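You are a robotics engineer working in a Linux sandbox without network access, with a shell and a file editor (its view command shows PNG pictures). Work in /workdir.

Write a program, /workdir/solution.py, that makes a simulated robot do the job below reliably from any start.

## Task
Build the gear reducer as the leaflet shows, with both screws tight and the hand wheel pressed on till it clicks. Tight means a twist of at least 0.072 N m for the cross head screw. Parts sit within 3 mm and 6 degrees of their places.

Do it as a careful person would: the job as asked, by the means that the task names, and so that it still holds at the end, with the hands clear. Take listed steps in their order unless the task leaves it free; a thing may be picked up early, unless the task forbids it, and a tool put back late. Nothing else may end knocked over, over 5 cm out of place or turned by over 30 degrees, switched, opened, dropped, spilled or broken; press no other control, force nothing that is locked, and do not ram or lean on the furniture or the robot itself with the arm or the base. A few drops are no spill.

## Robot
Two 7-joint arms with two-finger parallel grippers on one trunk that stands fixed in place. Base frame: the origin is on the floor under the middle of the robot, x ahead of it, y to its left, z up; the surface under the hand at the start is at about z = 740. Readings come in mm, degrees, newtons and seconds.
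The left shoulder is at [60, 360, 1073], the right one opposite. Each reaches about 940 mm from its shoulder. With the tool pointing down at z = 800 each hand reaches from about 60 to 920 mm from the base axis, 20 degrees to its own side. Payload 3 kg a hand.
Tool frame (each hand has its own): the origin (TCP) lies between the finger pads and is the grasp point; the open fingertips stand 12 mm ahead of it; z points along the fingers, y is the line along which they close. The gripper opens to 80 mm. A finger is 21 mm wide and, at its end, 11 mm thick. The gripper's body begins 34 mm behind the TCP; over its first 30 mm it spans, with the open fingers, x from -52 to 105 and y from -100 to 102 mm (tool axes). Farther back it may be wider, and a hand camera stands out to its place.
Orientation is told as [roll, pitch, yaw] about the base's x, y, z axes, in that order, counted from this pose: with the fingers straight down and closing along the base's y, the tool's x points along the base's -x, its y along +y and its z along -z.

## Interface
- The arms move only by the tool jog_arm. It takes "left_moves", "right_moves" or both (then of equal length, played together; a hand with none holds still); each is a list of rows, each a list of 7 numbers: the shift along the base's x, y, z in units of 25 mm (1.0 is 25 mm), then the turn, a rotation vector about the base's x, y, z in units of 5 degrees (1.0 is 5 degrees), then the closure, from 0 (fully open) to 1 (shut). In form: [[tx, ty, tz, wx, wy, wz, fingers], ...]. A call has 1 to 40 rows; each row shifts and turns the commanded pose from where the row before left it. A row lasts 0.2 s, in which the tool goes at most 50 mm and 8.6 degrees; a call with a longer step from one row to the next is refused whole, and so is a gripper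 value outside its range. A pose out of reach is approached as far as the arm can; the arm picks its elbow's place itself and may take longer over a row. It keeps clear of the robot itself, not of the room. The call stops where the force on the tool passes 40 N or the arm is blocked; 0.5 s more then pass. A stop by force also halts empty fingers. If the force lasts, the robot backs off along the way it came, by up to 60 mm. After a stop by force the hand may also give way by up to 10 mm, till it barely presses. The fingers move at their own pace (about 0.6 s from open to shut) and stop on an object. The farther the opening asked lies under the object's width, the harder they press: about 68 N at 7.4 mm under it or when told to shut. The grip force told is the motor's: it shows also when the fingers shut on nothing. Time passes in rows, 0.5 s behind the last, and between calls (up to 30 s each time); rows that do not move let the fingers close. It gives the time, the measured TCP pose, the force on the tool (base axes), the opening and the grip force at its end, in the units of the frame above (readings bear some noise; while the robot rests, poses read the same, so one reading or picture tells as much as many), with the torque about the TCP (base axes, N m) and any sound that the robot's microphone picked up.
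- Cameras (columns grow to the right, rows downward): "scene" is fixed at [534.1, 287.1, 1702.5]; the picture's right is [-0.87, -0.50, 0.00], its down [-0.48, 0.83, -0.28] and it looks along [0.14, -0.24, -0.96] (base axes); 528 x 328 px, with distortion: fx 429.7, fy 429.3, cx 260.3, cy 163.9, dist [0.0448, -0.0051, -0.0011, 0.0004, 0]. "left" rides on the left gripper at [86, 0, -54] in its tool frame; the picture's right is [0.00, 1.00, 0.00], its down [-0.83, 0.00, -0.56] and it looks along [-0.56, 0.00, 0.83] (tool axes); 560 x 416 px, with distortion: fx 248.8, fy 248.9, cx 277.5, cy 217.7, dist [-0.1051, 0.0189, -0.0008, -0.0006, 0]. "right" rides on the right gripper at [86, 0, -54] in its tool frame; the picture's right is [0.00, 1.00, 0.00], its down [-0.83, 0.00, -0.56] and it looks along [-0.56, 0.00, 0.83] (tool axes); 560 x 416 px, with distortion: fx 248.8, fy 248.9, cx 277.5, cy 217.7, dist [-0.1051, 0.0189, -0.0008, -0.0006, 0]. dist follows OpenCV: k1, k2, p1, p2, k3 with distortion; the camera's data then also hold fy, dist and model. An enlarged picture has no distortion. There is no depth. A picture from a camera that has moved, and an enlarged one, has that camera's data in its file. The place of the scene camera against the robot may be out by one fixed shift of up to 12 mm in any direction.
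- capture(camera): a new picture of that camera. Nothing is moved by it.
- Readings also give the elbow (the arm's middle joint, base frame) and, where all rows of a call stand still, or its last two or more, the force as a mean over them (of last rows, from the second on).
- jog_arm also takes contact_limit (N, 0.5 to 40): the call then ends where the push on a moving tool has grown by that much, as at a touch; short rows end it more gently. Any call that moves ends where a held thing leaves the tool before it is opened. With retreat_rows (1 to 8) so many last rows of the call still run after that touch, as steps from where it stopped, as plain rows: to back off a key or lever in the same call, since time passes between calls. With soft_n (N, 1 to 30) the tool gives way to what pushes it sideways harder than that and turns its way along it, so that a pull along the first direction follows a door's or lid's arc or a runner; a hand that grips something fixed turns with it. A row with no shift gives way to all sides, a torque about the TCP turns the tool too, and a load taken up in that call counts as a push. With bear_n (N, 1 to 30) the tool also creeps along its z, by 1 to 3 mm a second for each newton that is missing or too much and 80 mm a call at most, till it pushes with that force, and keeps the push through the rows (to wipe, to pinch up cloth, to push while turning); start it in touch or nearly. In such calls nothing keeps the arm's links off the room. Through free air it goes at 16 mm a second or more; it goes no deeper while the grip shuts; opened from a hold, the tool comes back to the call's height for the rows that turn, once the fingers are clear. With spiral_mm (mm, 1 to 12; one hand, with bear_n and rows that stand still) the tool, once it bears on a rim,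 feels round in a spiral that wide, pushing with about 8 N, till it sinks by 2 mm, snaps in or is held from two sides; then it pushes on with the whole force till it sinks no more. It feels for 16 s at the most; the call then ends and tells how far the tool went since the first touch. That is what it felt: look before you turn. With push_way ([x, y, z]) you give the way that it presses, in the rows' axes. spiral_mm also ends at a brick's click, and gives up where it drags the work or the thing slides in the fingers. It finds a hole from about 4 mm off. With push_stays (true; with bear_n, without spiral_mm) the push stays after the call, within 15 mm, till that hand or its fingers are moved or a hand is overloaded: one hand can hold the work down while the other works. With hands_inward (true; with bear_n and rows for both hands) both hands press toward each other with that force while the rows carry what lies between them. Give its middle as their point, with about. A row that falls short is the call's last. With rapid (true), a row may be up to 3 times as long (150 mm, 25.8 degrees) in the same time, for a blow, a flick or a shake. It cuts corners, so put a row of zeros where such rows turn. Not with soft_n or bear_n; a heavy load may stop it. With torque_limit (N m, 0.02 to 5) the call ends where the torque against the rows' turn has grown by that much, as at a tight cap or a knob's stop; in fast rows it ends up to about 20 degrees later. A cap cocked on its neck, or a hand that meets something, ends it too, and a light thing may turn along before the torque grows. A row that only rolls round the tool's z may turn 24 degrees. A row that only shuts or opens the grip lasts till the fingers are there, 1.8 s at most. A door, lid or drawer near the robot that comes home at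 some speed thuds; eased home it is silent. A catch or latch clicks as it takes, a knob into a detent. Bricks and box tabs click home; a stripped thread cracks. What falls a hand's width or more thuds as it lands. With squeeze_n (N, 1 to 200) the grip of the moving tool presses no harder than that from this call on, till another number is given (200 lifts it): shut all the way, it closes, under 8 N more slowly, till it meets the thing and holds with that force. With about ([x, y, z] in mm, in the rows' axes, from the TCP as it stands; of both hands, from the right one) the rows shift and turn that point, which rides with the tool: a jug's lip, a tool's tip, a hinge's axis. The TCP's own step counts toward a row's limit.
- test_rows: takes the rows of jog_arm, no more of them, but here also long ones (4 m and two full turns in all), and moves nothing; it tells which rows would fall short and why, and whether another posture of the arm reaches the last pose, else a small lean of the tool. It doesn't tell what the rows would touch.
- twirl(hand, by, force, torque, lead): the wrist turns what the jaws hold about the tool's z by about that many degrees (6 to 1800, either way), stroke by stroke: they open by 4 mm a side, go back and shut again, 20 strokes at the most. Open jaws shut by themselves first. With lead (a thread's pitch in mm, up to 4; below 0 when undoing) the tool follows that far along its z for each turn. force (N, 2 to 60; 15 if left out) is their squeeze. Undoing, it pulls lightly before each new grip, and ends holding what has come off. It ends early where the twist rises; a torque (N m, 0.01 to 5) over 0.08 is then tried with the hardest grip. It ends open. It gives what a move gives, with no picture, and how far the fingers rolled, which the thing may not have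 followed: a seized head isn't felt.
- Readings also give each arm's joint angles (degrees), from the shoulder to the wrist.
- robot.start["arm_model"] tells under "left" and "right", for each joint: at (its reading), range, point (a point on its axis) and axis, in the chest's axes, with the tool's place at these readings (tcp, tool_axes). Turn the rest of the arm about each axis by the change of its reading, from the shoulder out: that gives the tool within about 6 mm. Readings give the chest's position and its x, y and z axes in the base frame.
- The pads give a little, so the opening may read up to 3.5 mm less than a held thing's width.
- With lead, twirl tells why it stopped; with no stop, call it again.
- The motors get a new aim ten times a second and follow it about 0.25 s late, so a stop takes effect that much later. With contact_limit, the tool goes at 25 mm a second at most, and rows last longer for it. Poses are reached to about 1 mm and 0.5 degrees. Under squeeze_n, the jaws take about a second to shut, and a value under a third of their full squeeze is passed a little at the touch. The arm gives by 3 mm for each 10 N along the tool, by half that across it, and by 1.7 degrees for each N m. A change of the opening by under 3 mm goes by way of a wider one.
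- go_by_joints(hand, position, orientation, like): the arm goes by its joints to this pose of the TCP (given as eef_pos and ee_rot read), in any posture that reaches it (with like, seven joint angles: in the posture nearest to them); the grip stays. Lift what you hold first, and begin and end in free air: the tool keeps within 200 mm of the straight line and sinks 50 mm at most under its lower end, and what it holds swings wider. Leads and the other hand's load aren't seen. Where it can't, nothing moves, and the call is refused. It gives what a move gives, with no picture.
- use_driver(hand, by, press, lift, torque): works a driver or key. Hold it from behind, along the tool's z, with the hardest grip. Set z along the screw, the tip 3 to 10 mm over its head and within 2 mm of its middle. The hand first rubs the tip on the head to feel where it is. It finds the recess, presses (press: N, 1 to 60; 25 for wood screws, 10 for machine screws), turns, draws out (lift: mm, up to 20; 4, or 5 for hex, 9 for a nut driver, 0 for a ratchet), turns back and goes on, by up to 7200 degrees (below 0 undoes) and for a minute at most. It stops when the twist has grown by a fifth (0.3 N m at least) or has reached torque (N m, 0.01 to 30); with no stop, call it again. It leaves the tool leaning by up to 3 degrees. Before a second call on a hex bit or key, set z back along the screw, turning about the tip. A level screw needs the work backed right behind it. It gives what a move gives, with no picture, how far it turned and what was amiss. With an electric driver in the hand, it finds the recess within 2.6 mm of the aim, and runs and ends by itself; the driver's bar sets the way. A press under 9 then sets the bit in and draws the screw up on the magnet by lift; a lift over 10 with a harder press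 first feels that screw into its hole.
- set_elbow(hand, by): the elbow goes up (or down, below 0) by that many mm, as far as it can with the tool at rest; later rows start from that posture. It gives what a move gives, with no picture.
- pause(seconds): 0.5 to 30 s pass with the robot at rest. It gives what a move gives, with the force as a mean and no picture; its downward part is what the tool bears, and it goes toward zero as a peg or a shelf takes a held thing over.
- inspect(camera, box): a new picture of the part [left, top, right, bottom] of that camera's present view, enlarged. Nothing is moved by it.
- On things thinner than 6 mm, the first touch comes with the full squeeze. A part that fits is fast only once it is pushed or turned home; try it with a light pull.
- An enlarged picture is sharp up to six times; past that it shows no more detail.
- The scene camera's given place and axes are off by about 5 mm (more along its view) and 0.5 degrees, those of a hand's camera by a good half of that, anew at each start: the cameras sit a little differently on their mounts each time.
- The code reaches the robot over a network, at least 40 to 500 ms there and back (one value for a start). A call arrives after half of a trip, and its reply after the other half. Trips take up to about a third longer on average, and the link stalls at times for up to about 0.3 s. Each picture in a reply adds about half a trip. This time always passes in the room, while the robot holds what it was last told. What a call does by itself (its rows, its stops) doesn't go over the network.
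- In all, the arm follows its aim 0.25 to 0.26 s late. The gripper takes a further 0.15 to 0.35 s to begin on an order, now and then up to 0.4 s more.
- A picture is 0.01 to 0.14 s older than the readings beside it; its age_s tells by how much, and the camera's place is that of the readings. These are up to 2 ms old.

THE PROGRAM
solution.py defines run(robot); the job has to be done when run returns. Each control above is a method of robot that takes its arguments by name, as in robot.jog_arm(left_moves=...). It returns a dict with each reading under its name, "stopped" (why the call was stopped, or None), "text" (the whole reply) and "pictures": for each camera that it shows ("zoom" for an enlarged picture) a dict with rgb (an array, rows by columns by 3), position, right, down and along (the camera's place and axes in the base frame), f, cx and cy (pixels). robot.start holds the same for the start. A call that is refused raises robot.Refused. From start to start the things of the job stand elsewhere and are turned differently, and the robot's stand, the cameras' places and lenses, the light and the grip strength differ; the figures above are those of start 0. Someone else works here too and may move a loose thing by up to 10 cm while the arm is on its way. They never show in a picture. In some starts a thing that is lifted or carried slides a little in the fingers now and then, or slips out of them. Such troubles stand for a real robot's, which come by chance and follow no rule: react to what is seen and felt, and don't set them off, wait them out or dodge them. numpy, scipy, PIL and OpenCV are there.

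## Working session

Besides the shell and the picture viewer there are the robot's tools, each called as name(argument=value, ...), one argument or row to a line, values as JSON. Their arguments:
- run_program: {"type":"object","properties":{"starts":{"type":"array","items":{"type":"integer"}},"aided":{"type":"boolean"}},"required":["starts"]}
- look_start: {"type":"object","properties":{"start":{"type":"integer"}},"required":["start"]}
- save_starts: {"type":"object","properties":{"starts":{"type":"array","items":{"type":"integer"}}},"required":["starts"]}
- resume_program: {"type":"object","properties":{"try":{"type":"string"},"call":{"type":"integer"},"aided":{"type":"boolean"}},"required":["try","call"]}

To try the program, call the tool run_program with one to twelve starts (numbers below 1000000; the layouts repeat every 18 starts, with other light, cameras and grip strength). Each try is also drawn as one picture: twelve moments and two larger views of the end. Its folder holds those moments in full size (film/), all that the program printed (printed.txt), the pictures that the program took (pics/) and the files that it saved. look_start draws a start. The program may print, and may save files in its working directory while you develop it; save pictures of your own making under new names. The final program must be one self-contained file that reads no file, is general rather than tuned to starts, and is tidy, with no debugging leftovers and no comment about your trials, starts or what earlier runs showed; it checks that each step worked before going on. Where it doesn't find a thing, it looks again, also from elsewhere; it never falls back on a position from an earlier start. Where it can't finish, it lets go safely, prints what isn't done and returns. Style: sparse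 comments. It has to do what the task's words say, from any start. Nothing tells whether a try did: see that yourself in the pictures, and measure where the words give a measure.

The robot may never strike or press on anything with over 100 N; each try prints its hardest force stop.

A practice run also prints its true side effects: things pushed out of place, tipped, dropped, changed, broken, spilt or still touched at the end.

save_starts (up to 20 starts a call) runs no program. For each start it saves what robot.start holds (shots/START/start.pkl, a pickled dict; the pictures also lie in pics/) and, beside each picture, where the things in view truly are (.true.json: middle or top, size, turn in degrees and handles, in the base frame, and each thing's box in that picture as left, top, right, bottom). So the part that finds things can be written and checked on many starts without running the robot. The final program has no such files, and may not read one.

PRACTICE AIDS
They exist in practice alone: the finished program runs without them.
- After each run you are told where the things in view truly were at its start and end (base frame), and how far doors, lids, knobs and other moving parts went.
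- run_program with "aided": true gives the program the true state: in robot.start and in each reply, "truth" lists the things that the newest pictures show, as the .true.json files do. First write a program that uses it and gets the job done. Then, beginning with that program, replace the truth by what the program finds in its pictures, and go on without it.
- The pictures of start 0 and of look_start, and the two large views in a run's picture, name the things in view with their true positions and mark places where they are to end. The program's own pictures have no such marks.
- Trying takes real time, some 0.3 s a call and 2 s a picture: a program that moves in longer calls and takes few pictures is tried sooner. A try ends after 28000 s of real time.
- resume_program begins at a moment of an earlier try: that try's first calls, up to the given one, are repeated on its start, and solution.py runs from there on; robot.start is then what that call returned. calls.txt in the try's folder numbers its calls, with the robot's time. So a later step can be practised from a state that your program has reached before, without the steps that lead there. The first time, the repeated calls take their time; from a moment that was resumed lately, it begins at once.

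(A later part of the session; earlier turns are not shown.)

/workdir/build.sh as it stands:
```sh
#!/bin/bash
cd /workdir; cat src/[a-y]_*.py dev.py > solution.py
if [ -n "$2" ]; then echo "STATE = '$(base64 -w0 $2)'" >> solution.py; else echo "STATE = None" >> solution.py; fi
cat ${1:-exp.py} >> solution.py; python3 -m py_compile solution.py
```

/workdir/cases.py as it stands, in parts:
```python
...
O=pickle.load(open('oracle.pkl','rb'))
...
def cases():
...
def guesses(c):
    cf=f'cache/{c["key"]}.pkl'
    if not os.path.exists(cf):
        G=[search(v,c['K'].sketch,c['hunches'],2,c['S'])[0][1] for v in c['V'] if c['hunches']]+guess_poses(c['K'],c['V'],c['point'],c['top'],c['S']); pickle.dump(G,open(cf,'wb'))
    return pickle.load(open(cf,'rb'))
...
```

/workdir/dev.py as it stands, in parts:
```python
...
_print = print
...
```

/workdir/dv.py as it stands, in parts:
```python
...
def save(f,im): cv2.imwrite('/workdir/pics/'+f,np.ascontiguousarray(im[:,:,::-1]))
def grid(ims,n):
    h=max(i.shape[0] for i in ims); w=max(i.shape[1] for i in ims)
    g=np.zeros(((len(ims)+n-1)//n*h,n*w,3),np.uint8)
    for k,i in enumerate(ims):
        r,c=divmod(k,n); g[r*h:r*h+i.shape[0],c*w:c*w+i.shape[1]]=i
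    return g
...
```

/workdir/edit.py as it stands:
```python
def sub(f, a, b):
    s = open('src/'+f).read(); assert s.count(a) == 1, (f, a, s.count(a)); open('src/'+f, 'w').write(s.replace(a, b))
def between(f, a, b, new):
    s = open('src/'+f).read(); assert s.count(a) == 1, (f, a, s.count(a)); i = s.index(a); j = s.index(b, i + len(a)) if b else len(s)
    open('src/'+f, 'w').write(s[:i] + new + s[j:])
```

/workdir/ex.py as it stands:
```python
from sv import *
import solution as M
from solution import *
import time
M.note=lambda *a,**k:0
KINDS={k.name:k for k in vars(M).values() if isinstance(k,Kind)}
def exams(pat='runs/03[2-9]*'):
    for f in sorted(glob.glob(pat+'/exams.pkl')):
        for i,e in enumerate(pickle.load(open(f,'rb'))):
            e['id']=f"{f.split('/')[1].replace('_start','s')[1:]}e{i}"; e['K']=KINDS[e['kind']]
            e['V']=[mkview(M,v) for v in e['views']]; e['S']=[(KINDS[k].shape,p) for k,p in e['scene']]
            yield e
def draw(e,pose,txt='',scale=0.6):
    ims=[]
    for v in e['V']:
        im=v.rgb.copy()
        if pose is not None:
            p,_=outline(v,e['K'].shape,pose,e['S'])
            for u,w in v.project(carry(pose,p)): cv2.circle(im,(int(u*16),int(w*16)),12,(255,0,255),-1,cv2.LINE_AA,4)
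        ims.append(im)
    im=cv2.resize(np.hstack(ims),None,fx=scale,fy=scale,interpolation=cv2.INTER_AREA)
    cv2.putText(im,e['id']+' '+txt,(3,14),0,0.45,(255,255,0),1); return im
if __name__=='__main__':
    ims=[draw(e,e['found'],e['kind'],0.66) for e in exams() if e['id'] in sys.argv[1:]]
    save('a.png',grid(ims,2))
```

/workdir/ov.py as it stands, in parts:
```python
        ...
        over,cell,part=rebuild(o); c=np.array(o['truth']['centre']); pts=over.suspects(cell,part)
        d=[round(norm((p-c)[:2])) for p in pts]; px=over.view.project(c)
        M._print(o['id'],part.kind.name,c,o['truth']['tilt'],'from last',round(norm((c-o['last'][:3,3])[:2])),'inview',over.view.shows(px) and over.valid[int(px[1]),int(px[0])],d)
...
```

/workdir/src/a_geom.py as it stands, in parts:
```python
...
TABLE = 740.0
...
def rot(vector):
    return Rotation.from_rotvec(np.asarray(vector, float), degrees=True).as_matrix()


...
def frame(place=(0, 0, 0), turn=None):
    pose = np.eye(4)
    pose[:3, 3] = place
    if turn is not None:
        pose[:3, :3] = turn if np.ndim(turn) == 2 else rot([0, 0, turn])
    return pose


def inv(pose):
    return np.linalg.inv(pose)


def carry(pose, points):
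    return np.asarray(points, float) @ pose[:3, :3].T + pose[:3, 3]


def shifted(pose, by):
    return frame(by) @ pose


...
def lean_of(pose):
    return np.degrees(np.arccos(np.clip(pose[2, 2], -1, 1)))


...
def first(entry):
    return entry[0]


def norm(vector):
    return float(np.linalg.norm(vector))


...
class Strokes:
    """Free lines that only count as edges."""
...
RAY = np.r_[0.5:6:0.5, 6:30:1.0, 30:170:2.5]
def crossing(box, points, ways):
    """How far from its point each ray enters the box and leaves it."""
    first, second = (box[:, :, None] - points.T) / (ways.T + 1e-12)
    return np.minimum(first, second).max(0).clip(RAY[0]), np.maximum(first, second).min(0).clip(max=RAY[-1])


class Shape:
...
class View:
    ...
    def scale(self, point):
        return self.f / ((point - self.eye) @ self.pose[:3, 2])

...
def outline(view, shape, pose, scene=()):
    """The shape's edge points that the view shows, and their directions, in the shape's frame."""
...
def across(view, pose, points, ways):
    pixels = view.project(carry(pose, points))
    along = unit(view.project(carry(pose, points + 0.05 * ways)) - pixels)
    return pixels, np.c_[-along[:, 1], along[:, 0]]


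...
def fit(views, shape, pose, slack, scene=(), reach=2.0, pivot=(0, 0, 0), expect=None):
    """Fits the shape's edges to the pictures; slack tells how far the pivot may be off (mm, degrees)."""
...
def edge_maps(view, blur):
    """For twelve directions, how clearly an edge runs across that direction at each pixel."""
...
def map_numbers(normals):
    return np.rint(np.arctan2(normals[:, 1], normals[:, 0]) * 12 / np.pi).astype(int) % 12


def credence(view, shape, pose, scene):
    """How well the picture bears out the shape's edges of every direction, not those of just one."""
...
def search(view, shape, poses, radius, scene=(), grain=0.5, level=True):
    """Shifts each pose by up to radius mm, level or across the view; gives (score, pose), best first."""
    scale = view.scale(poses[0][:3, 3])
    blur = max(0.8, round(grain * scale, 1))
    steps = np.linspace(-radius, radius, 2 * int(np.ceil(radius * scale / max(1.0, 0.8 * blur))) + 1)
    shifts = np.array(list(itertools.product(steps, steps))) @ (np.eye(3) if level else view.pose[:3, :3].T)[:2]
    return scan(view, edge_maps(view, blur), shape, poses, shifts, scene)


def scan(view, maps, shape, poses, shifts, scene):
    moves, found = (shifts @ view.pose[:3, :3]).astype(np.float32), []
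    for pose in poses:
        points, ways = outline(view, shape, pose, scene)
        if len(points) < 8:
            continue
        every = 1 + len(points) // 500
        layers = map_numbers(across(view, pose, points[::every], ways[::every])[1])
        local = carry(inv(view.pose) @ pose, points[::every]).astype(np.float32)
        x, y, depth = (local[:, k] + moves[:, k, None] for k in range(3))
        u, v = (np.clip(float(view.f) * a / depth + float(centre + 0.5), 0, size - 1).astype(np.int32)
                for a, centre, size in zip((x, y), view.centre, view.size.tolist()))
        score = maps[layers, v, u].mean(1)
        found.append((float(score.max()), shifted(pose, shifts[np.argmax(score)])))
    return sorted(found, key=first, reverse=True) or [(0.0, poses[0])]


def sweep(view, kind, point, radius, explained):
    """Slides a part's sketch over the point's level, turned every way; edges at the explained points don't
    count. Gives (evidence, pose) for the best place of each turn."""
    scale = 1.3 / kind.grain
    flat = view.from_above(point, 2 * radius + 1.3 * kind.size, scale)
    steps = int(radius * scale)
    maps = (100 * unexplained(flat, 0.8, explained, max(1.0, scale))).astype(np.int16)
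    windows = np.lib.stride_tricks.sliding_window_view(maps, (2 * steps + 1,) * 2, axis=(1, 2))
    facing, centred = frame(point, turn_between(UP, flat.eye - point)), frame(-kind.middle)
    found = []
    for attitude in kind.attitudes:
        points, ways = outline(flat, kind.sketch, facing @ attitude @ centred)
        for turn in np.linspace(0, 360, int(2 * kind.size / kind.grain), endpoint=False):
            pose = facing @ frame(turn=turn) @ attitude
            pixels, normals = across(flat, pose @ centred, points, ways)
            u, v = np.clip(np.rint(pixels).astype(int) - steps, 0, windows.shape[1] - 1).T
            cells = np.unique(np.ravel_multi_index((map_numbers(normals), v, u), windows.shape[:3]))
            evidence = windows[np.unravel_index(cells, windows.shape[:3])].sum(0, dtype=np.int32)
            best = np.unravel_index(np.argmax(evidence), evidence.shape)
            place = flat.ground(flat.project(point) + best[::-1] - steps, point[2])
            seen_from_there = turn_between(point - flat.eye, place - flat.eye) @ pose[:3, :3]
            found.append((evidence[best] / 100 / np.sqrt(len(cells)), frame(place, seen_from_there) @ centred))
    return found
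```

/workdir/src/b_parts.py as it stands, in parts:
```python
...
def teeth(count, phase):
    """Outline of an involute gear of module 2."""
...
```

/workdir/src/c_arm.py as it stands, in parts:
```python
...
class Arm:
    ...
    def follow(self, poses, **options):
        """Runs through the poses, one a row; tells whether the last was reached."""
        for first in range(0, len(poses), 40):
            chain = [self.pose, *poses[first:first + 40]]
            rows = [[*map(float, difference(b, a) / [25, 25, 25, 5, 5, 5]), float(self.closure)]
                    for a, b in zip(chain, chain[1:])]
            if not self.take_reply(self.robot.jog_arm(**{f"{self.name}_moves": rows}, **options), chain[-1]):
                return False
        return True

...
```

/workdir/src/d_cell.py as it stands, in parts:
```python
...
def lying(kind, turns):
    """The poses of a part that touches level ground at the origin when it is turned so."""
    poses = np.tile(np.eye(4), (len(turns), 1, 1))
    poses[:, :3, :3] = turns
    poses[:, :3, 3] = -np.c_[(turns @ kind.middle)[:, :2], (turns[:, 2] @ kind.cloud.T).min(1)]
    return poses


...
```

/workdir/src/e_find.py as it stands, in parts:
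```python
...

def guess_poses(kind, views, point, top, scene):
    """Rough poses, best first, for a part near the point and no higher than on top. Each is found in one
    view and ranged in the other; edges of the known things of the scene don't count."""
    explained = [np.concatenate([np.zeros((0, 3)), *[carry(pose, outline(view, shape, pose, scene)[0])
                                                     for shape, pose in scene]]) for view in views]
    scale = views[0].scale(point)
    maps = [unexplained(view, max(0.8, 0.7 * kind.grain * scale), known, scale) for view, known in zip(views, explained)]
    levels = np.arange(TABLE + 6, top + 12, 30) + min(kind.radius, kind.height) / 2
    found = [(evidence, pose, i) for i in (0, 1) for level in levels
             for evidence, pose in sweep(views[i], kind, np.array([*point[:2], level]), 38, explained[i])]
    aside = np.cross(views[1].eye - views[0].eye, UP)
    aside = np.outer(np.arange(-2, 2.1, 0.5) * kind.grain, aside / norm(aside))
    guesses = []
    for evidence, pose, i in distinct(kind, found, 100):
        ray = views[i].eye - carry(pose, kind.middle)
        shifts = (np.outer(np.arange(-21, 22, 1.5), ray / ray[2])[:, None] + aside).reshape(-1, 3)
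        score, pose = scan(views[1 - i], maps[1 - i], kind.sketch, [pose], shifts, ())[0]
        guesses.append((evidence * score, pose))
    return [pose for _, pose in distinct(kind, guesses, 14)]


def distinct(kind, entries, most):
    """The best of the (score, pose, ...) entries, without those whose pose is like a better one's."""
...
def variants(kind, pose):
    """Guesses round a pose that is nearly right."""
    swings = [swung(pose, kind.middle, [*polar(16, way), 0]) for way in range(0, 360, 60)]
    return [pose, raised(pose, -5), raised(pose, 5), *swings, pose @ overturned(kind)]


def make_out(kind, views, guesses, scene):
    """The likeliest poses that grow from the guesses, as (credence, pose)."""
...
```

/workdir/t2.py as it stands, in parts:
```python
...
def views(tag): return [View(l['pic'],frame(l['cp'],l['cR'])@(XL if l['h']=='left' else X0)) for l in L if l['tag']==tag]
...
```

```bash
cd /workdir; python3 - <<'E'
from edit import *
sub('a_geom.py','''    first, second = (box[:, :, None] - points.T) / (ways.T + 1e-12)
    return np.minimum(first, second).max(0).clip(RAY[0]), np.maximum(first, second).min(0).clip(max=RAY[-1])''','''    sides = (box[:, :, None] - points.T) / (ways.T + 1e-12)
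    return sides.min(0).max(0).clip(RAY[0]), sides.max(0).min(0).clip(max=RAY[-1])''')
sub('c_arm.py','''        for first in range(0, len(poses), 40):
            chain = [self.pose, *poses[first:first + 40]]''','''        for i in range(0, len(poses), 40):
            chain = [self.pose, *poses[i:i + 40]]''')
E
./build.sh exp0.py; sed -i 's/d=\[round(norm((p-c)\[:2\])) for p in pts\]/d=[(round(float(m),1),round(norm((p-c)[:2]))) for m,p in pts]/' ov.py; export OMP_NUM_THREADS=1; python3 ov.py | cut -c1-140
cat > t29.py <<'E'
from cases import *
LOG=[]; M.note=lambda *a,**k:LOG.append(a)
only=sys.argv[2:]
for n,c in enumerate(cases()):
    if c['true'] is None or (only and not any(o==c['id'] or o==c['kind'] for o in only)) or (int(sys.argv[1])<2 and n%2!=int(sys.argv[1])): continue
    K=c['K']; t0=time.time(); LOG.clear(); F=make_out(K,c['V'],guesses(c),c['S']); t1=time.time()
    if F and F[0][0]<0.6 or not F: F=make_out(K,c['V'],variants(K,F[0][1] if F else guesses(c)[0]),c['S'])
    f=F[0][1] if F else None; p,t=c['true']
    ok=F and norm(carry(f,K.middle)-p)<5 and abs(lean_of(f)-t)<10
    M._print(c['id'],'ok ' if ok else 'BAD',K.name,round(t),F and ((carry(f,K.middle)-p).round(1).tolist(),round(lean_of(f))),*[l[-1] for l in LOG],f'{t1-t0:.0f}+{time.time()-t1:.0f}s',flush=True)
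E
(timeout 560 python3 t29.py 0 > o0.txt 2>&1 &  timeout 560 python3 t29.py 1 > o1.txt 2>&1; wait); cat o0.txt o1.txt | sort | cut -c1-200
```

```text
32s3o0 bush [742. 161. 748.] 180 from last 45 inview True [(0.8, 1)]
32s3o1 bush [764.  66. 748.] 180 from last 97 inview True [(1.0, 1)]
32s4o0 bush [776. 182. 748.] 0 from last 74 inview True [(0.9, 5), (2.3, 209), (2.7, 417)]
32s4o1 bush [776. 182. 748.] 0 from last 3 inview True [(0.7, 6)]
32s4o2 bush [761. 210. 748.] 180 from last 38 inview True [(1.7, 17)]
32s4o3 input shaft [744. 296. 745.] 90 from last 24 inview True [(1.6, 1), (2.3, 105), (2.5, 222)]
32s4o4 input shaft [705.  80. 783.] 0 from last 3 inview True [(1.2, 21), (1.9, 36), (2.3, 134)]
32s4o5 short shaft [798. 341. 786.] 0 from last 2 inview True [(2.4, 233), (2.5, 251), (2.5, 149)]
32s4o6 short shaft [707.  -3. 774.] 0 from last 2 inview True [(1.1, 14), (1.5, 114), (1.7, 48)]
32s4o7 spacer [707.  -4. 761.] 0 from last 2 inview True [(1.6, 50)]
32s4o8 double gear [708.  37. 779.] 0 from last 1 inview True [(1.5, 6), (2.6, 168)]
32s4o9 pinion [565. 115. 757.] 0 from last 2 inview True [(1.0, 2), (2.1, 221), (2.6, 383)]
32s4o10 output gear [648. -77. 751.] 0 from last 2 inview True [(1.1, 23), (2.5, 259)]
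32s4o11 bridge [660. 338. 744.] 0 from last 80 inview True [(0.7, 2)]
32s4o12 screw [774. 142. 748.] 180 from last 16 inview True [(0.5, 1), (1.3, 276), (1.6, 219)]
32s4o13 screw [661. 258. 756.] 180 from last 2 inview True [(1.3, 239), (1.7, 164), (1.8, 271)]
32s4o14 screw [661. 258. 756.] 180 from last 2 inview True [(1.2, 238), (1.9, 158), (1.9, 132)]
32s4o15 screw [661. 258. 756.] 180 from last 1 inview True [(1.2, 237), (1.9, 275), (2.4, 163)]
32s4o16 hand wheel [ 831. -104.  749.] 0 from last 2 inview True [(0.7, 2), (2.2, 238), (2.5, 305)]
32s5o0 bush [635. 121. 754.] 0 from last 2 inview True [(1.5, 5)]
32s5o1 bush [677.  73. 762.] 0 from last 2 inview True [(1.4, 8), (1.7, 65)]
32s5o2 input shaft [843. 404. 783.] 0 from last 0 inview True [(1.3, 70), (2.0, 314)]
32s5o3 short shaft [655.  86. 780.] 1 from last 1 inview True [(1.2, 16), (1.5, 96), (1.8, 67)]
32s5o4 short shaft [671.  54. 792.] 0 from last 7 inview True [(1.4, 101), (1.6, 55), (1.9, 18)]
32s5o5 spacer [673.  49. 772.] 31 from last 2 inview True []
32s5o6 spacer [674.  52. 771.] 33 from last 5 inview True []
32s5o7 spacer [674.  52. 771.] 35 from last 2 inview True [(2.4, 43)]
32s5o8 spacer [674.  51. 772.] 32 from last 0 inview True [(1.9, 60)]
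32s5o9 spacer [674.  51. 772.] 32 from last 1 inview True []
32s5o10 double gear [769. 186. 758.] 125 from last 133 inview True [(1.4, 7)]
32s6o0 bush [647.  64. 758.] 14 from last 3 inview True [(1.5, 6), (2.3, 68)]
32s6o1 bush [639. -16. 758.] 16 from last 2 inview True [(1.5, 6), (2.0, 60)]
32s6o2 input shaft [724. 146. 745.] 90 from last 30 inview True [(1.7, 2), (2.3, 286), (2.4, 200)]
32s6o3 short shaft [860. 303. 774.] 0 from last 1 inview True [(2.2, 62), (2.3, 386), (2.4, 278)]
32s6o4 short shaft [657. 475. 745.] 90 from last 30 inview True [(1.8, 1), (2.6, 542)]
32s6o5 spacer [632. -34. 764.] 29 from last 2 inview True [(1.6, 9), (2.1, 224), (2.6, 257)]
32s6o6 double gear [651. 314. 757.] 0 from last 2 inview True [(0.6, 2)]
32s6o7 pinion [649.  63. 780.] 0 from last 0 inview True [(2.0, 63), (2.6, 330)]
32s6o8 output gear [639. -17. 786.] 0 from last 1 inview True [(1.6, 23), (2.6, 254)]
32s6o9 bridge [592.  22. 744.] 0 from last 1 inview True [(0.5, 5), (2.6, 410)]
32s6o10 bridge [592.  22. 744.] 0 from last 1 inview True [(0.5, 5), (2.6, 410)]
32s6o11 bridge [592.  22. 744.] 0 from last 1 inview True [(0.6, 6), (2.7, 404)]
32s6o12 bridge [592.  22. 744.] 0 from last 1 inview True [(0.5, 5), (2.6, 406)]
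32s6o13 bridge [592.  22. 744.] 0 from last 1 inview True [(0.5, 7), (2.6, 406)]
32s6o14 screw [653.  96. 806.] 0 from last 1 inview True [(2.0, 10), (2.1, 33), (2.6, 176)]
32s6o15 screw [688. -38. 743.] 78 from last 33 inview True [(1.2, 5), (1.8, 144), (2.2, 149)]
32s6o16 hand wheel [816. 172. 755.] 90 from last 204 inview True [(1.3, 9)]
32s6o17 hand wheel [661. 255. 749.] 0 from last 2 inview True [(0.6, 2)]
32s3e0 ok  bush 180 ([1.1, -0.6, 1.3], 179) [(2.68, 0.67, 179), (2.02, 0.6, 1), (1.71, 0.43, 150), (1.7, 0.52, 31)] 8+0s
32s3e1 ok  bush 180 ([0.2, 0.6, -0.9], 176) [(2.83, 0.71, 176), (1.81, 0.46, 161), (1.66, 0.55, 4), (1.59, 0.42, 159)] 8+0s
32s4e0 ok  bush 0 ([0.5, 2.0, 1.6], 1) [(2.67, 0.68, 1), (1.33, 0.34, 53), (1.18, 0.29, 157), (1.14, 0.29, 157)] 8+0s
32s4e1 ok  bush 0 ([-0.0, -0.6, 0.6], 1) [(2.63, 0.67, 1), (1.49, 0.38, 44), (1.4, 0.36, 32), (1.21, 0.31, 160)] 8+0s
32s4e10 ok  output gear 0 ([-0.8, 0.4, -0.8], 0) [(3.14, 0.78, 0), (2.6, 0.74, 180)] 43+0s
32s4e11 ok  bridge 0 ([0.1, -0.2, 0.1], 0) [(3.12, 0.68, 0), (1.99, 0.47, 146), (1.75, 0.42, 59)] 10+0s
32s4e12 ok  screw 180 ([-0.8, -0.8, -2.5], 176) [(1.68, 0.48, 177), (0.75, 0.3, 43)] [(2.02, 0.58, 176), (1.41, 0.47, 164)] 6+4s
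32s4e13 ok  screw 180 ([0.5, 2.3, 0.1], 180) [(2.68, 0.77, 180), (1.57, 0.43, 4), (1.2, 0.34, 155), (1.09, 0.3, 43)] 5+0s
32s4e14 BAD screw 180 ([0.6, 0.6, -2.7], 168) [(1.86, 0.53, 175), (1.55, 0.44, 158), (1.09, 0.29, 65), (0.86, 0.28, 15)] [(1.83, 0.52, 168), (1.76, 0.51, 178)] 6+4s
32s4e15 ok  screw 180 ([-1.8, -1.4, -1.1], 180) [(2.65, 0.76, 180), (1.31, 0.37, 150), (1.3, 0.36, 15), (1.18, 0.34, 160)] 5+0s
32s4e16 ok  hand wheel 0 ([1.2, 0.3, -1.5], 3) [(2.74, 0.71, 3), (2.32, 0.62, 179), (1.31, 0.34, 53), (0.81, 0.3, 140)] 7+0s
32s4e2 BAD bush 180 ([15.8, -28.4, 1.0], 0) [(2.71, 0.69, 0), (2.66, 0.66, 179), (1.68, 0.43, 159), (1.52, 0.49, 10)] 8+0s
32s4e3 ok  input shaft 90 ([0.1, 0.3, 0.0], 91) [(2.14, 0.53, 91)] [(2.15, 0.53, 91), (1.28, 0.32, 90)] 10+6s
32s4e4 ok  input shaft 0 ([0.2, -0.8, -1.2], 0) [(2.33, 0.59, 0), (1.51, 0.38, 179)] [(2.34, 0.59, 0), (1.5, 0.38, 179)] 11+7s
32s4e5 ok  short shaft 0 ([0.2, 1.6, 1.0], 0) [(2.59, 0.6, 0), (2.12, 0.6, 180)] 8+0s
32s4e6 ok  short shaft 0 ([0.3, -0.2, 1.0], 1) [(1.94, 0.46, 1), (1.65, 0.48, 179), (1.02, 0.3, 173)] [(1.94, 0.46, 1), (1.68, 0.49, 179)] 12+7s
32s4e7 ok  spacer 0 ([0.2, 0.4, -1.0], 1) [(1.94, 0.57, 1), (1.12, 0.32, 1), (0.91, 0.28, 142), (0.9, 0.28, 27)] [(1.95, 0.57, 1), (1.89, 0.55, 179)] 9+5s
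32s4e8 ok  double gear 0 ([0.7, -0.4, 1.1], 0) [(2.78, 0.66, 0), (1.18, 0.4, 175)] 66+0s
32s4e9 ok  pinion 0 ([0.2, -0.1, 1.8], 1) [(2.62, 0.7, 1)] 29+0s
32s5e0 ok  bush 0 ([1.2, -1.0, -0.9], 3) [(2.56, 0.74, 3), (1.37, 0.38, 2), (1.32, 0.34, 18), (1.28, 0.32, 154)] 9+0s
32s5e1 ok  bush 0 ([-0.4, -0.2, 1.5], 0) [(2.93, 0.74, 0), (1.49, 0.38, 40), (1.37, 0.36, 25), (1.33, 0.33, 154)] 9+0s
32s5e10 BAD double gear 125 [] [] [] 58+30s
32s5e2 ok  input shaft 0 ([-0.3, 0.1, -0.2], 0) [(2.01, 0.59, 0), (1.24, 0.36, 179)] [(2.03, 0.6, 0), (1.23, 0.36, 179)] 10+8s
32s5e3 ok  short shaft 1 ([0.1, -1.0, 2.0], 1) [(2.28, 0.54, 1), (1.95, 0.57, 179), (1.15, 0.3, 10), (1.13, 0.3, 8)] [(2.33, 0.55, 1), (1.96, 0.57, 179)] 12+7s
32s5e4 ok  short shaft 0 ([-0.4, 0.7, 1.1], 0) [(2.31, 0.54, 0), (1.99, 0.57, 180)] [(2.31, 0.54, 0), (1.95, 0.56, 180)] 13+7s
32s5e5 ok  spacer 31 ([0.8, 0.7, -1.4], 31) [(2.89, 0.74, 149), (2.87, 0.73, 31)] 8+0s
32s5e6 ok  spacer 33 ([0.2, -0.4, -1.2], 33) [(2.76, 0.71, 147), (2.73, 0.71, 32)] 9+0s
32s5e7 ok  spacer 35 ([-0.3, -1.8, -0.1], 34) [(2.91, 0.73, 34), (2.89, 0.73, 146), (1.27, 0.31, 14)] 9+0s
32s5e8 ok  spacer 32 ([-2.1, -0.5, -0.9], 32) [(2.94, 0.74, 148), (2.93, 0.74, 29), (1.12, 0.31, 22), (0.69, 0.29, 94)] 10+0s
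32s5e9 ok  spacer 32 ([-0.6, 0.1, -2.1], 31) [(2.94, 0.75, 31), (2.92, 0.74, 149)] 8+0s
32s6e0 ok  bush 14 ([0.1, 0.7, 0.7], 14) [(2.57, 0.67, 14), (1.55, 0.38, 167), (1.38, 0.37, 32), (1.13, 0.39, 19)] 9+0s
32s6e1 ok  bush 16 ([0.9, -0.1, 0.4], 17) [(2.81, 0.73, 17), (1.46, 0.37, 164), (1.41, 0.37, 41), (1.23, 0.41, 15)] 7+0s
32s6e14 ok  screw 0 ([1.3, -0.3, -1.2], 2) [(2.33, 0.67, 2)] 5+0s
32s6e15 ok  screw 78 ([2.9, 0.8, 1.0], 80) [(1.31, 0.35, 79), (0.98, 0.28, 141)] [(1.55, 0.42, 80), (1.31, 0.35, 79), (1.03, 0.28, 105)] 5+3s
32s6e16 ok  hand wheel 90 ([0.7, -0.8, -0.2], 89) [(2.53, 0.68, 89), (1.95, 0.51, 93), (1.07, 0.29, 32)] 4+0s
32s6e17 ok  hand wheel 0 ([-0.3, -1.5, 0.6], 0) [(2.78, 0.72, 0), (2.29, 0.61, 180), (1.45, 0.39, 22), (1.19, 0.33, 158)] 4+0s
32s6e2 ok  input shaft 90 ([0.4, -0.6, -0.1], 90) [(2.14, 0.54, 90), (1.21, 0.34, 94)] [(2.16, 0.54, 90), (1.42, 0.35, 92)] 6+4s
32s6e3 ok  short shaft 0 ([2.0, -0.5, -0.2], 0) [(1.8, 0.55, 0), (1.71, 0.59, 179)] [(2.08, 0.56, 0), (1.72, 0.58, 179)] 6+6s
32s6e4 ok  short shaft 90 ([0.4, -0.4, -0.4], 90) [(2.0, 0.51, 91), (2.0, 0.51, 90)] [(1.99, 0.51, 90), (1.98, 0.51, 91)] 6+4s
32s6e5 ok  spacer 29 ([1.7, -0.7, 0.7], 28) [(2.73, 0.68, 152), (2.7, 0.69, 29), (1.53, 0.38, 172), (1.29, 0.32, 138)] 7+0s
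32s6e6 ok  double gear 0 ([1.8, 0.1, 0.2], 0) [(2.96, 0.7, 0)] 44+0s
32s6e7 ok  pinion 0 ([0.1, 0.1, 0.2], 1) [(2.25, 0.62, 1)] 21+0s
32s6e8 ok  output gear 0 ([1.7, -1.2, 0.1], 1) [(2.91, 0.75, 1), (2.56, 0.74, 180)] 29+0s
32s6e9 ok  bridge 0 ([1.3, -0.9, 1.3], 1) [(3.08, 0.67, 1), (1.86, 0.41, 2), (1.8, 0.39, 45), (1.8, 0.41, 150)] 10+0s
33s200e0 ok  hand wheel 0 ([-0.0, 0.0, 0.0], 0) [(2.61, 0.68, 0), (2.27, 0.6, 180), (1.54, 0.4, 22), (1.26, 0.35, 160)] 4+0s
33s206e0 ok  bush 0 ([0.2, -0.1, 1.4], 3) [(2.85, 0.72, 3), (1.37, 0.35, 59), (1.15, 0.29, 37), (1.14, 0.28, 152)] 6+0s
33s206e2 ok  screw 19 ([0.1, -0.0, -0.1], 19) [(1.28, 0.59, 19), (1.26, 0.38, 153), (1.06, 0.3, 157)] [(1.27, 0.59, 19)] 3+2s
33s209e0 ok  output gear 1 ([-0.0, 0.0, 0.0], 1) [(3.16, 0.78, 1), (2.52, 0.72, 180), (1.1, 0.36, 3), (1.05, 0.31, 169)] 23+0s
33s210e0 ok  bridge 2 ([0.0, 0.0, -0.0], 2) [(3.18, 0.7, 2), (1.92, 0.45, 8), (1.82, 0.44, 58), (1.82, 0.44, 146)] 7+0s
33s211e0 ok  pinion 0 ([-0.0, 0.0, 0.0], 0) [(2.57, 0.69, 0)] 20+0s
34s206e0 BAD screw 0 ([2.2, -2.3, -3.1], 22) [(1.47, 0.4, 23)] [(1.44, 0.4, 22)] 5+3s
34s206e11 ok  screw 0 ([0.1, 0.7, -3.9], 5) [(1.18, 0.33, 16), (1.01, 0.29, 161)] [(1.19, 0.35, 5)] 4+2s
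```

```bash
cd /workdir; cat > t43.py <<'E'
from cases import *
c=[c for c in cases() if c['key']=='g32s5e10'][0]; K=c['K']; V=c['V']; S=c['S']; p0,t=c['true']
G=guesses(c); M._print([((carry(g,K.middle)-p0).round().tolist(),round(lean_of(g))) for g in G])
o=O['32s5e10']; M._print('oracle',carry(o,K.middle)-p0,lean_of(o),[credence(v,K.shape,o,S) for v in V])
ims=[draw(c,o,'oracle',1)]
r=fit(V,K.sketch,G[0],[4,4,4,12,12,12],S,2*K.grain,K.middle).pose; M._print('rough',carry(r,K.middle)-p0,lean_of(r))
K.shape,sh=K.sketch,K.shape; ims+=[draw(c,G[0],'guess',1),draw(c,r,'rough',1)]
save('a.png',grid(ims,1))
E
python3 t43.py
```

```text
[([0.0, -6.0, -15.0], 139), ([3.0, -0.0, -19.0], 171), ([-1.0, -1.0, -4.0], 140), ([1.0, -5.0, -18.0], 154), ([5.0, -2.0, -16.0], 162), ([2.0, -10.0, -18.0], 138), ([-1.0, -1.0, -19.0], 160), ([6.0, -8.0, -18.0], 149), ([-1.0, 5.0, -19.0], 167), ([18.0, 1.0, -15.0], 137), ([-4.0, 2.0, -19.0], 154), ([10.0, -6.0, -16.0], 146), ([11.0, 3.0, -19.0], 146), ([12.0, -4.0, -16.0], 132)]
oracle [-0.32  0.66 -1.07] 125.06600257748893 [np.float64(0.309196511369472), np.float64(0.30855392303429574)]
rough [  1.23  -5.42 -15.33] 141.65993533527663
```

View /workdir/pics/a.png

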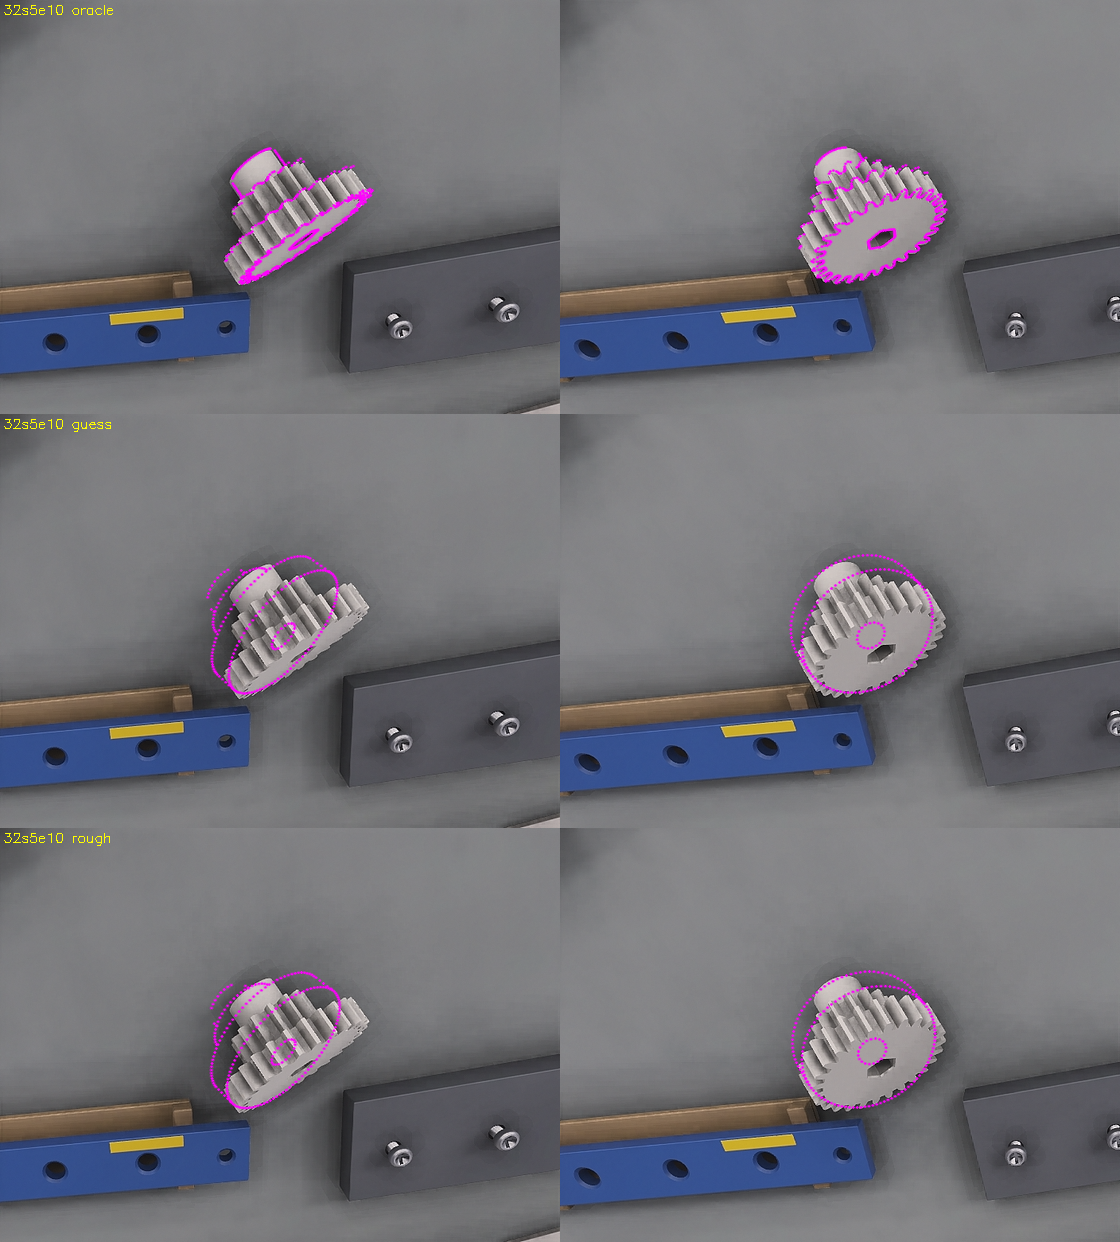

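```bash
cd /workdir; python3 - <<'E'
from edit import *
between('a_geom.py','def scan(','def sweep(','''def scan(views, maps, shape, poses, shifts, scene=()):
    """For each pose, the shift that suits the edge maps of the views best, as (score, pose); best first."""
    found = []
    for pose in poses:
        score = np.zeros(len(shifts))
        for view, layers in zip(views, maps):
            points, ways = outline(view, shape, pose, scene)
            if len(points) < 8:
                continue
            every = 1 + len(points) // 500
            numbers = map_numbers(across(view, pose, points[::every], ways[::every])[1])
            local = carry(inv(view.pose) @ pose, points[::every]).astype(np.float32)
            moves = (shifts @ view.pose[:3, :3]).astype(np.float32)
            x, y, depth = (local[:, k] + moves[:, k, None] for k in range(3))
            u, v = (np.clip(float(view.f) * a / depth + float(centre + 0.5), 0, size - 1).astype(np.int32)
                    for a, centre, size in zip((x, y), view.centre, view.size.tolist()))
            score += layers[numbers, v, u].mean(1) / len(views)
        found.append((float(score.max()), shifted(pose, shifts[np.argmax(score)] * score.any())))
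    return sorted(found, key=first, reverse=True)


''')
sub('a_geom.py','return scan(view, edge_maps(view, blur), shape','return scan([view], [edge_maps(view, blur)], shape')
sub('e_find.py','scan(views[1 - i], maps[1 - i], kind.sketch, [pose], shifts, ())[0]','scan([views[1 - i]], [maps[1 - i]], kind.sketch, [pose], shifts)[0]')
E
./build.sh exp0.py; cat > t43.py <<'E'
from cases import *
c=[c for c in cases() if c['key']=='g32s5e10'][0]; K=c['K']; V=c['V']; S=c['S']; p0,t=c['true']
o=O['32s5e10']
def lines(wheels,step):
    return Strokes([([*p,lo],[*p,hi]) for n,ph,lo,hi in wheels for p in teeth(n,ph).reshape(n,8,2)[:,step].reshape(-1,2)])
W=[(26, 0.5, 0, 10), (14, 0, 10, 24)]
sh=Shape(K.shape.bodies,K.shape.holes,[lines(W,[3,4])],0.8)
sk=Shape(K.sketch.bodies,K.sketch.holes,[lines(W,[3])],K.sketch.pitch)
for name,s in (('plain',K.shape),('up',sh)):
    p=search(V[0],s,[o@frame(turn=t) for t in K.turns],1.5)[0][1]; p=fit(V,s,p,[4,4,4,10,10,10],S,2,K.middle).pose
    F=[fit([v],s,p,[3,3,3,2,2,2],S,1.5,K.middle) for v in V]
    M._print(name,carry(p,K.middle)-p0,lean_of(p),[(f.support,f.count,credence(v,s,f.pose,S)) for v,f in zip(V,F)])
point=c['point']; scale=V[0].scale(point)
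for name,s in (('sketch',K.sketch),('up',sk)):
  for b in (.7,.35):
    t0=time.time()
    maps=[edge_maps(v,max(.8,b*K.grain*scale)) for v in V]
    poses=[shifted(p,[*point[:2],TABLE]) for p in lying(K,np.array([rot([0,0,a])@rot([0,t,0]) for t in K.rests for a in (range(0,360,10) if t%180 else [0])]))]
    st=np.arange(-38,38.1,K.grain*b*1.4); shifts=np.array([[x,y,0] for x in st for y in st])
    R=scan(V,maps,s,poses,shifts)
    M._print(name,b,[(round(sc,2),(carry(g,K.middle)-p0).round().tolist(),round(np.degrees(np.arccos(g[:3,2]@o[:3,2])))) for sc,g in R[:5]],time.time()-t0)
E
python3 t43.py
```

```text
plain [ 0.26  0.27 -1.59] 125.28941465828935 [(np.float64(0.7885835095137421), 473, np.float64(0.48387305124074564)), (np.float64(0.8259911894273128), 454, np.float64(0.5184521872868678))]
up [ 0.54 -0.   -2.17] 125.22768713466922 [(np.float64(0.7821681864235056), 987, np.float64(0.5488520811258042)), (np.float64(0.8193181818181818), 880, np.float64(0.5662071093504415))]
sketch 0.7 [(0.34, [0.0, -1.0, 0.0], 4), (0.31, [0.0, -1.0, 0.0], 5), (0.28, [13.0, 2.0, 0.0], 102), (0.27, [10.0, -1.0, 0.0], 97), (0.26, [13.0, 4.0, 0.0], 105)] 1.1421499252319336
sketch 0.35 [(0.23, [13.0, 3.0, 0.0], 102), (0.23, [10.0, 1.0, 0.0], 97), (0.23, [9.0, -3.0, 0.0], 92), (0.22, [-1.0, 1.0, 0.0], 5), (0.22, [18.0, -42.0, 0.0], 29)] 2.824363946914673
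up 0.7 [(0.33, [0.0, -1.0, 0.0], 4), (0.31, [0.0, 2.0, 0.0], 5), (0.23, [10.0, -1.0, 0.0], 97), (0.21, [13.0, 2.0, 0.0], 102), (0.21, [8.0, -1.0, 0.0], 92)] 1.5788531303405762
up 0.35 [(0.27, [0.0, -1.0, 0.0], 4), (0.27, [-1.0, 1.0, 0.0], 5), (0.2, [9.0, -3.0, 0.0], 92), (0.2, [8.0, -5.0, 0.0], 80), (0.19, [10.0, 1.0, 0.0], 97)] 5.210885047912598
```

```bash
cd /workdir; python3 - <<'E'
from edit import *
between('e_find.py','def guess_poses(','    explained = [','''def guess_poses(kind, views, point, top, scene):
    """Rough poses for a part near the point: at rest on the table, or anyhow and no higher than on top. The
    latter are found in one view and ranged in the other. Edges of the known things of the scene don't count."""
''')
sub('e_find.py','''    return [pose for _, pose in distinct(kind, guesses, 14)]''','''    turns = [rot([0, 0, way]) @ rot([0, tilt, 0]) for tilt in kind.rests for way in range(0, 360, 10 if tilt % 180 else 360)]
    steps = np.arange(-38, 39, kind.grain)
    resting = scan(views, maps, kind.sketch, shifted(lying(kind, np.array(turns)), [*point[:2], TABLE]),
                   np.array(list(itertools.product(steps, steps, [0]))))
    return [pose for _, pose in distinct(kind, resting, 4) + distinct(kind, guesses, 12)]''')
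E
./build.sh exp0.py; export OMP_NUM_THREADS=1; mkdir -p cache/old; mv cache/g32s5e10.pkl cache/g32s6e15.pkl cache/g32s4e12.pkl cache/g32s6e16.pkl cache/g32s6e4.pkl cache/g32s4e14.pkl cache/g32s6e9.pkl cache/old; python3 t29.py 2 32s5e10 32s6e15 32s4e12 32s6e16 32s6e4 32s6e9 | cut -c1-250
```

```text
32s4e12 ok  screw 180 ([-0.8, -0.8, -2.5], 176) [(1.68, 0.48, 177), (0.75, 0.3, 43)] [(2.02, 0.58, 176), (1.43, 0.47, 164)] 16+4s
32s5e10 ok  double gear 125 ([0.2, 0.2, -1.3], 125) [(2.04, 0.52, 125)] [(2.04, 0.52, 125)] 59+38s
32s6e4 ok  short shaft 90 ([0.4, -0.4, -0.4], 90) [(2.0, 0.51, 91), (2.0, 0.51, 90)] [(1.99, 0.51, 90), (1.98, 0.51, 91)] 17+6s
32s6e9 ok  bridge 0 ([1.3, -0.9, 1.3], 1) [(3.08, 0.67, 1), (1.86, 0.41, 2), (1.8, 0.39, 45), (1.8, 0.41, 150)] 74+0s
32s6e15 ok  screw 78 ([2.9, 0.8, 1.0], 80) [(1.31, 0.35, 79), (1.29, 0.36, 82), (0.98, 0.28, 141)] [(1.55, 0.42, 80), (1.31, 0.35, 79), (1.03, 0.28, 105)] 19+4s
32s6e16 ok  hand wheel 90 ([0.7, -0.8, -0.2], 89) [(2.53, 0.68, 89), (1.98, 0.52, 93), (1.07, 0.29, 32)] 12+0s
```

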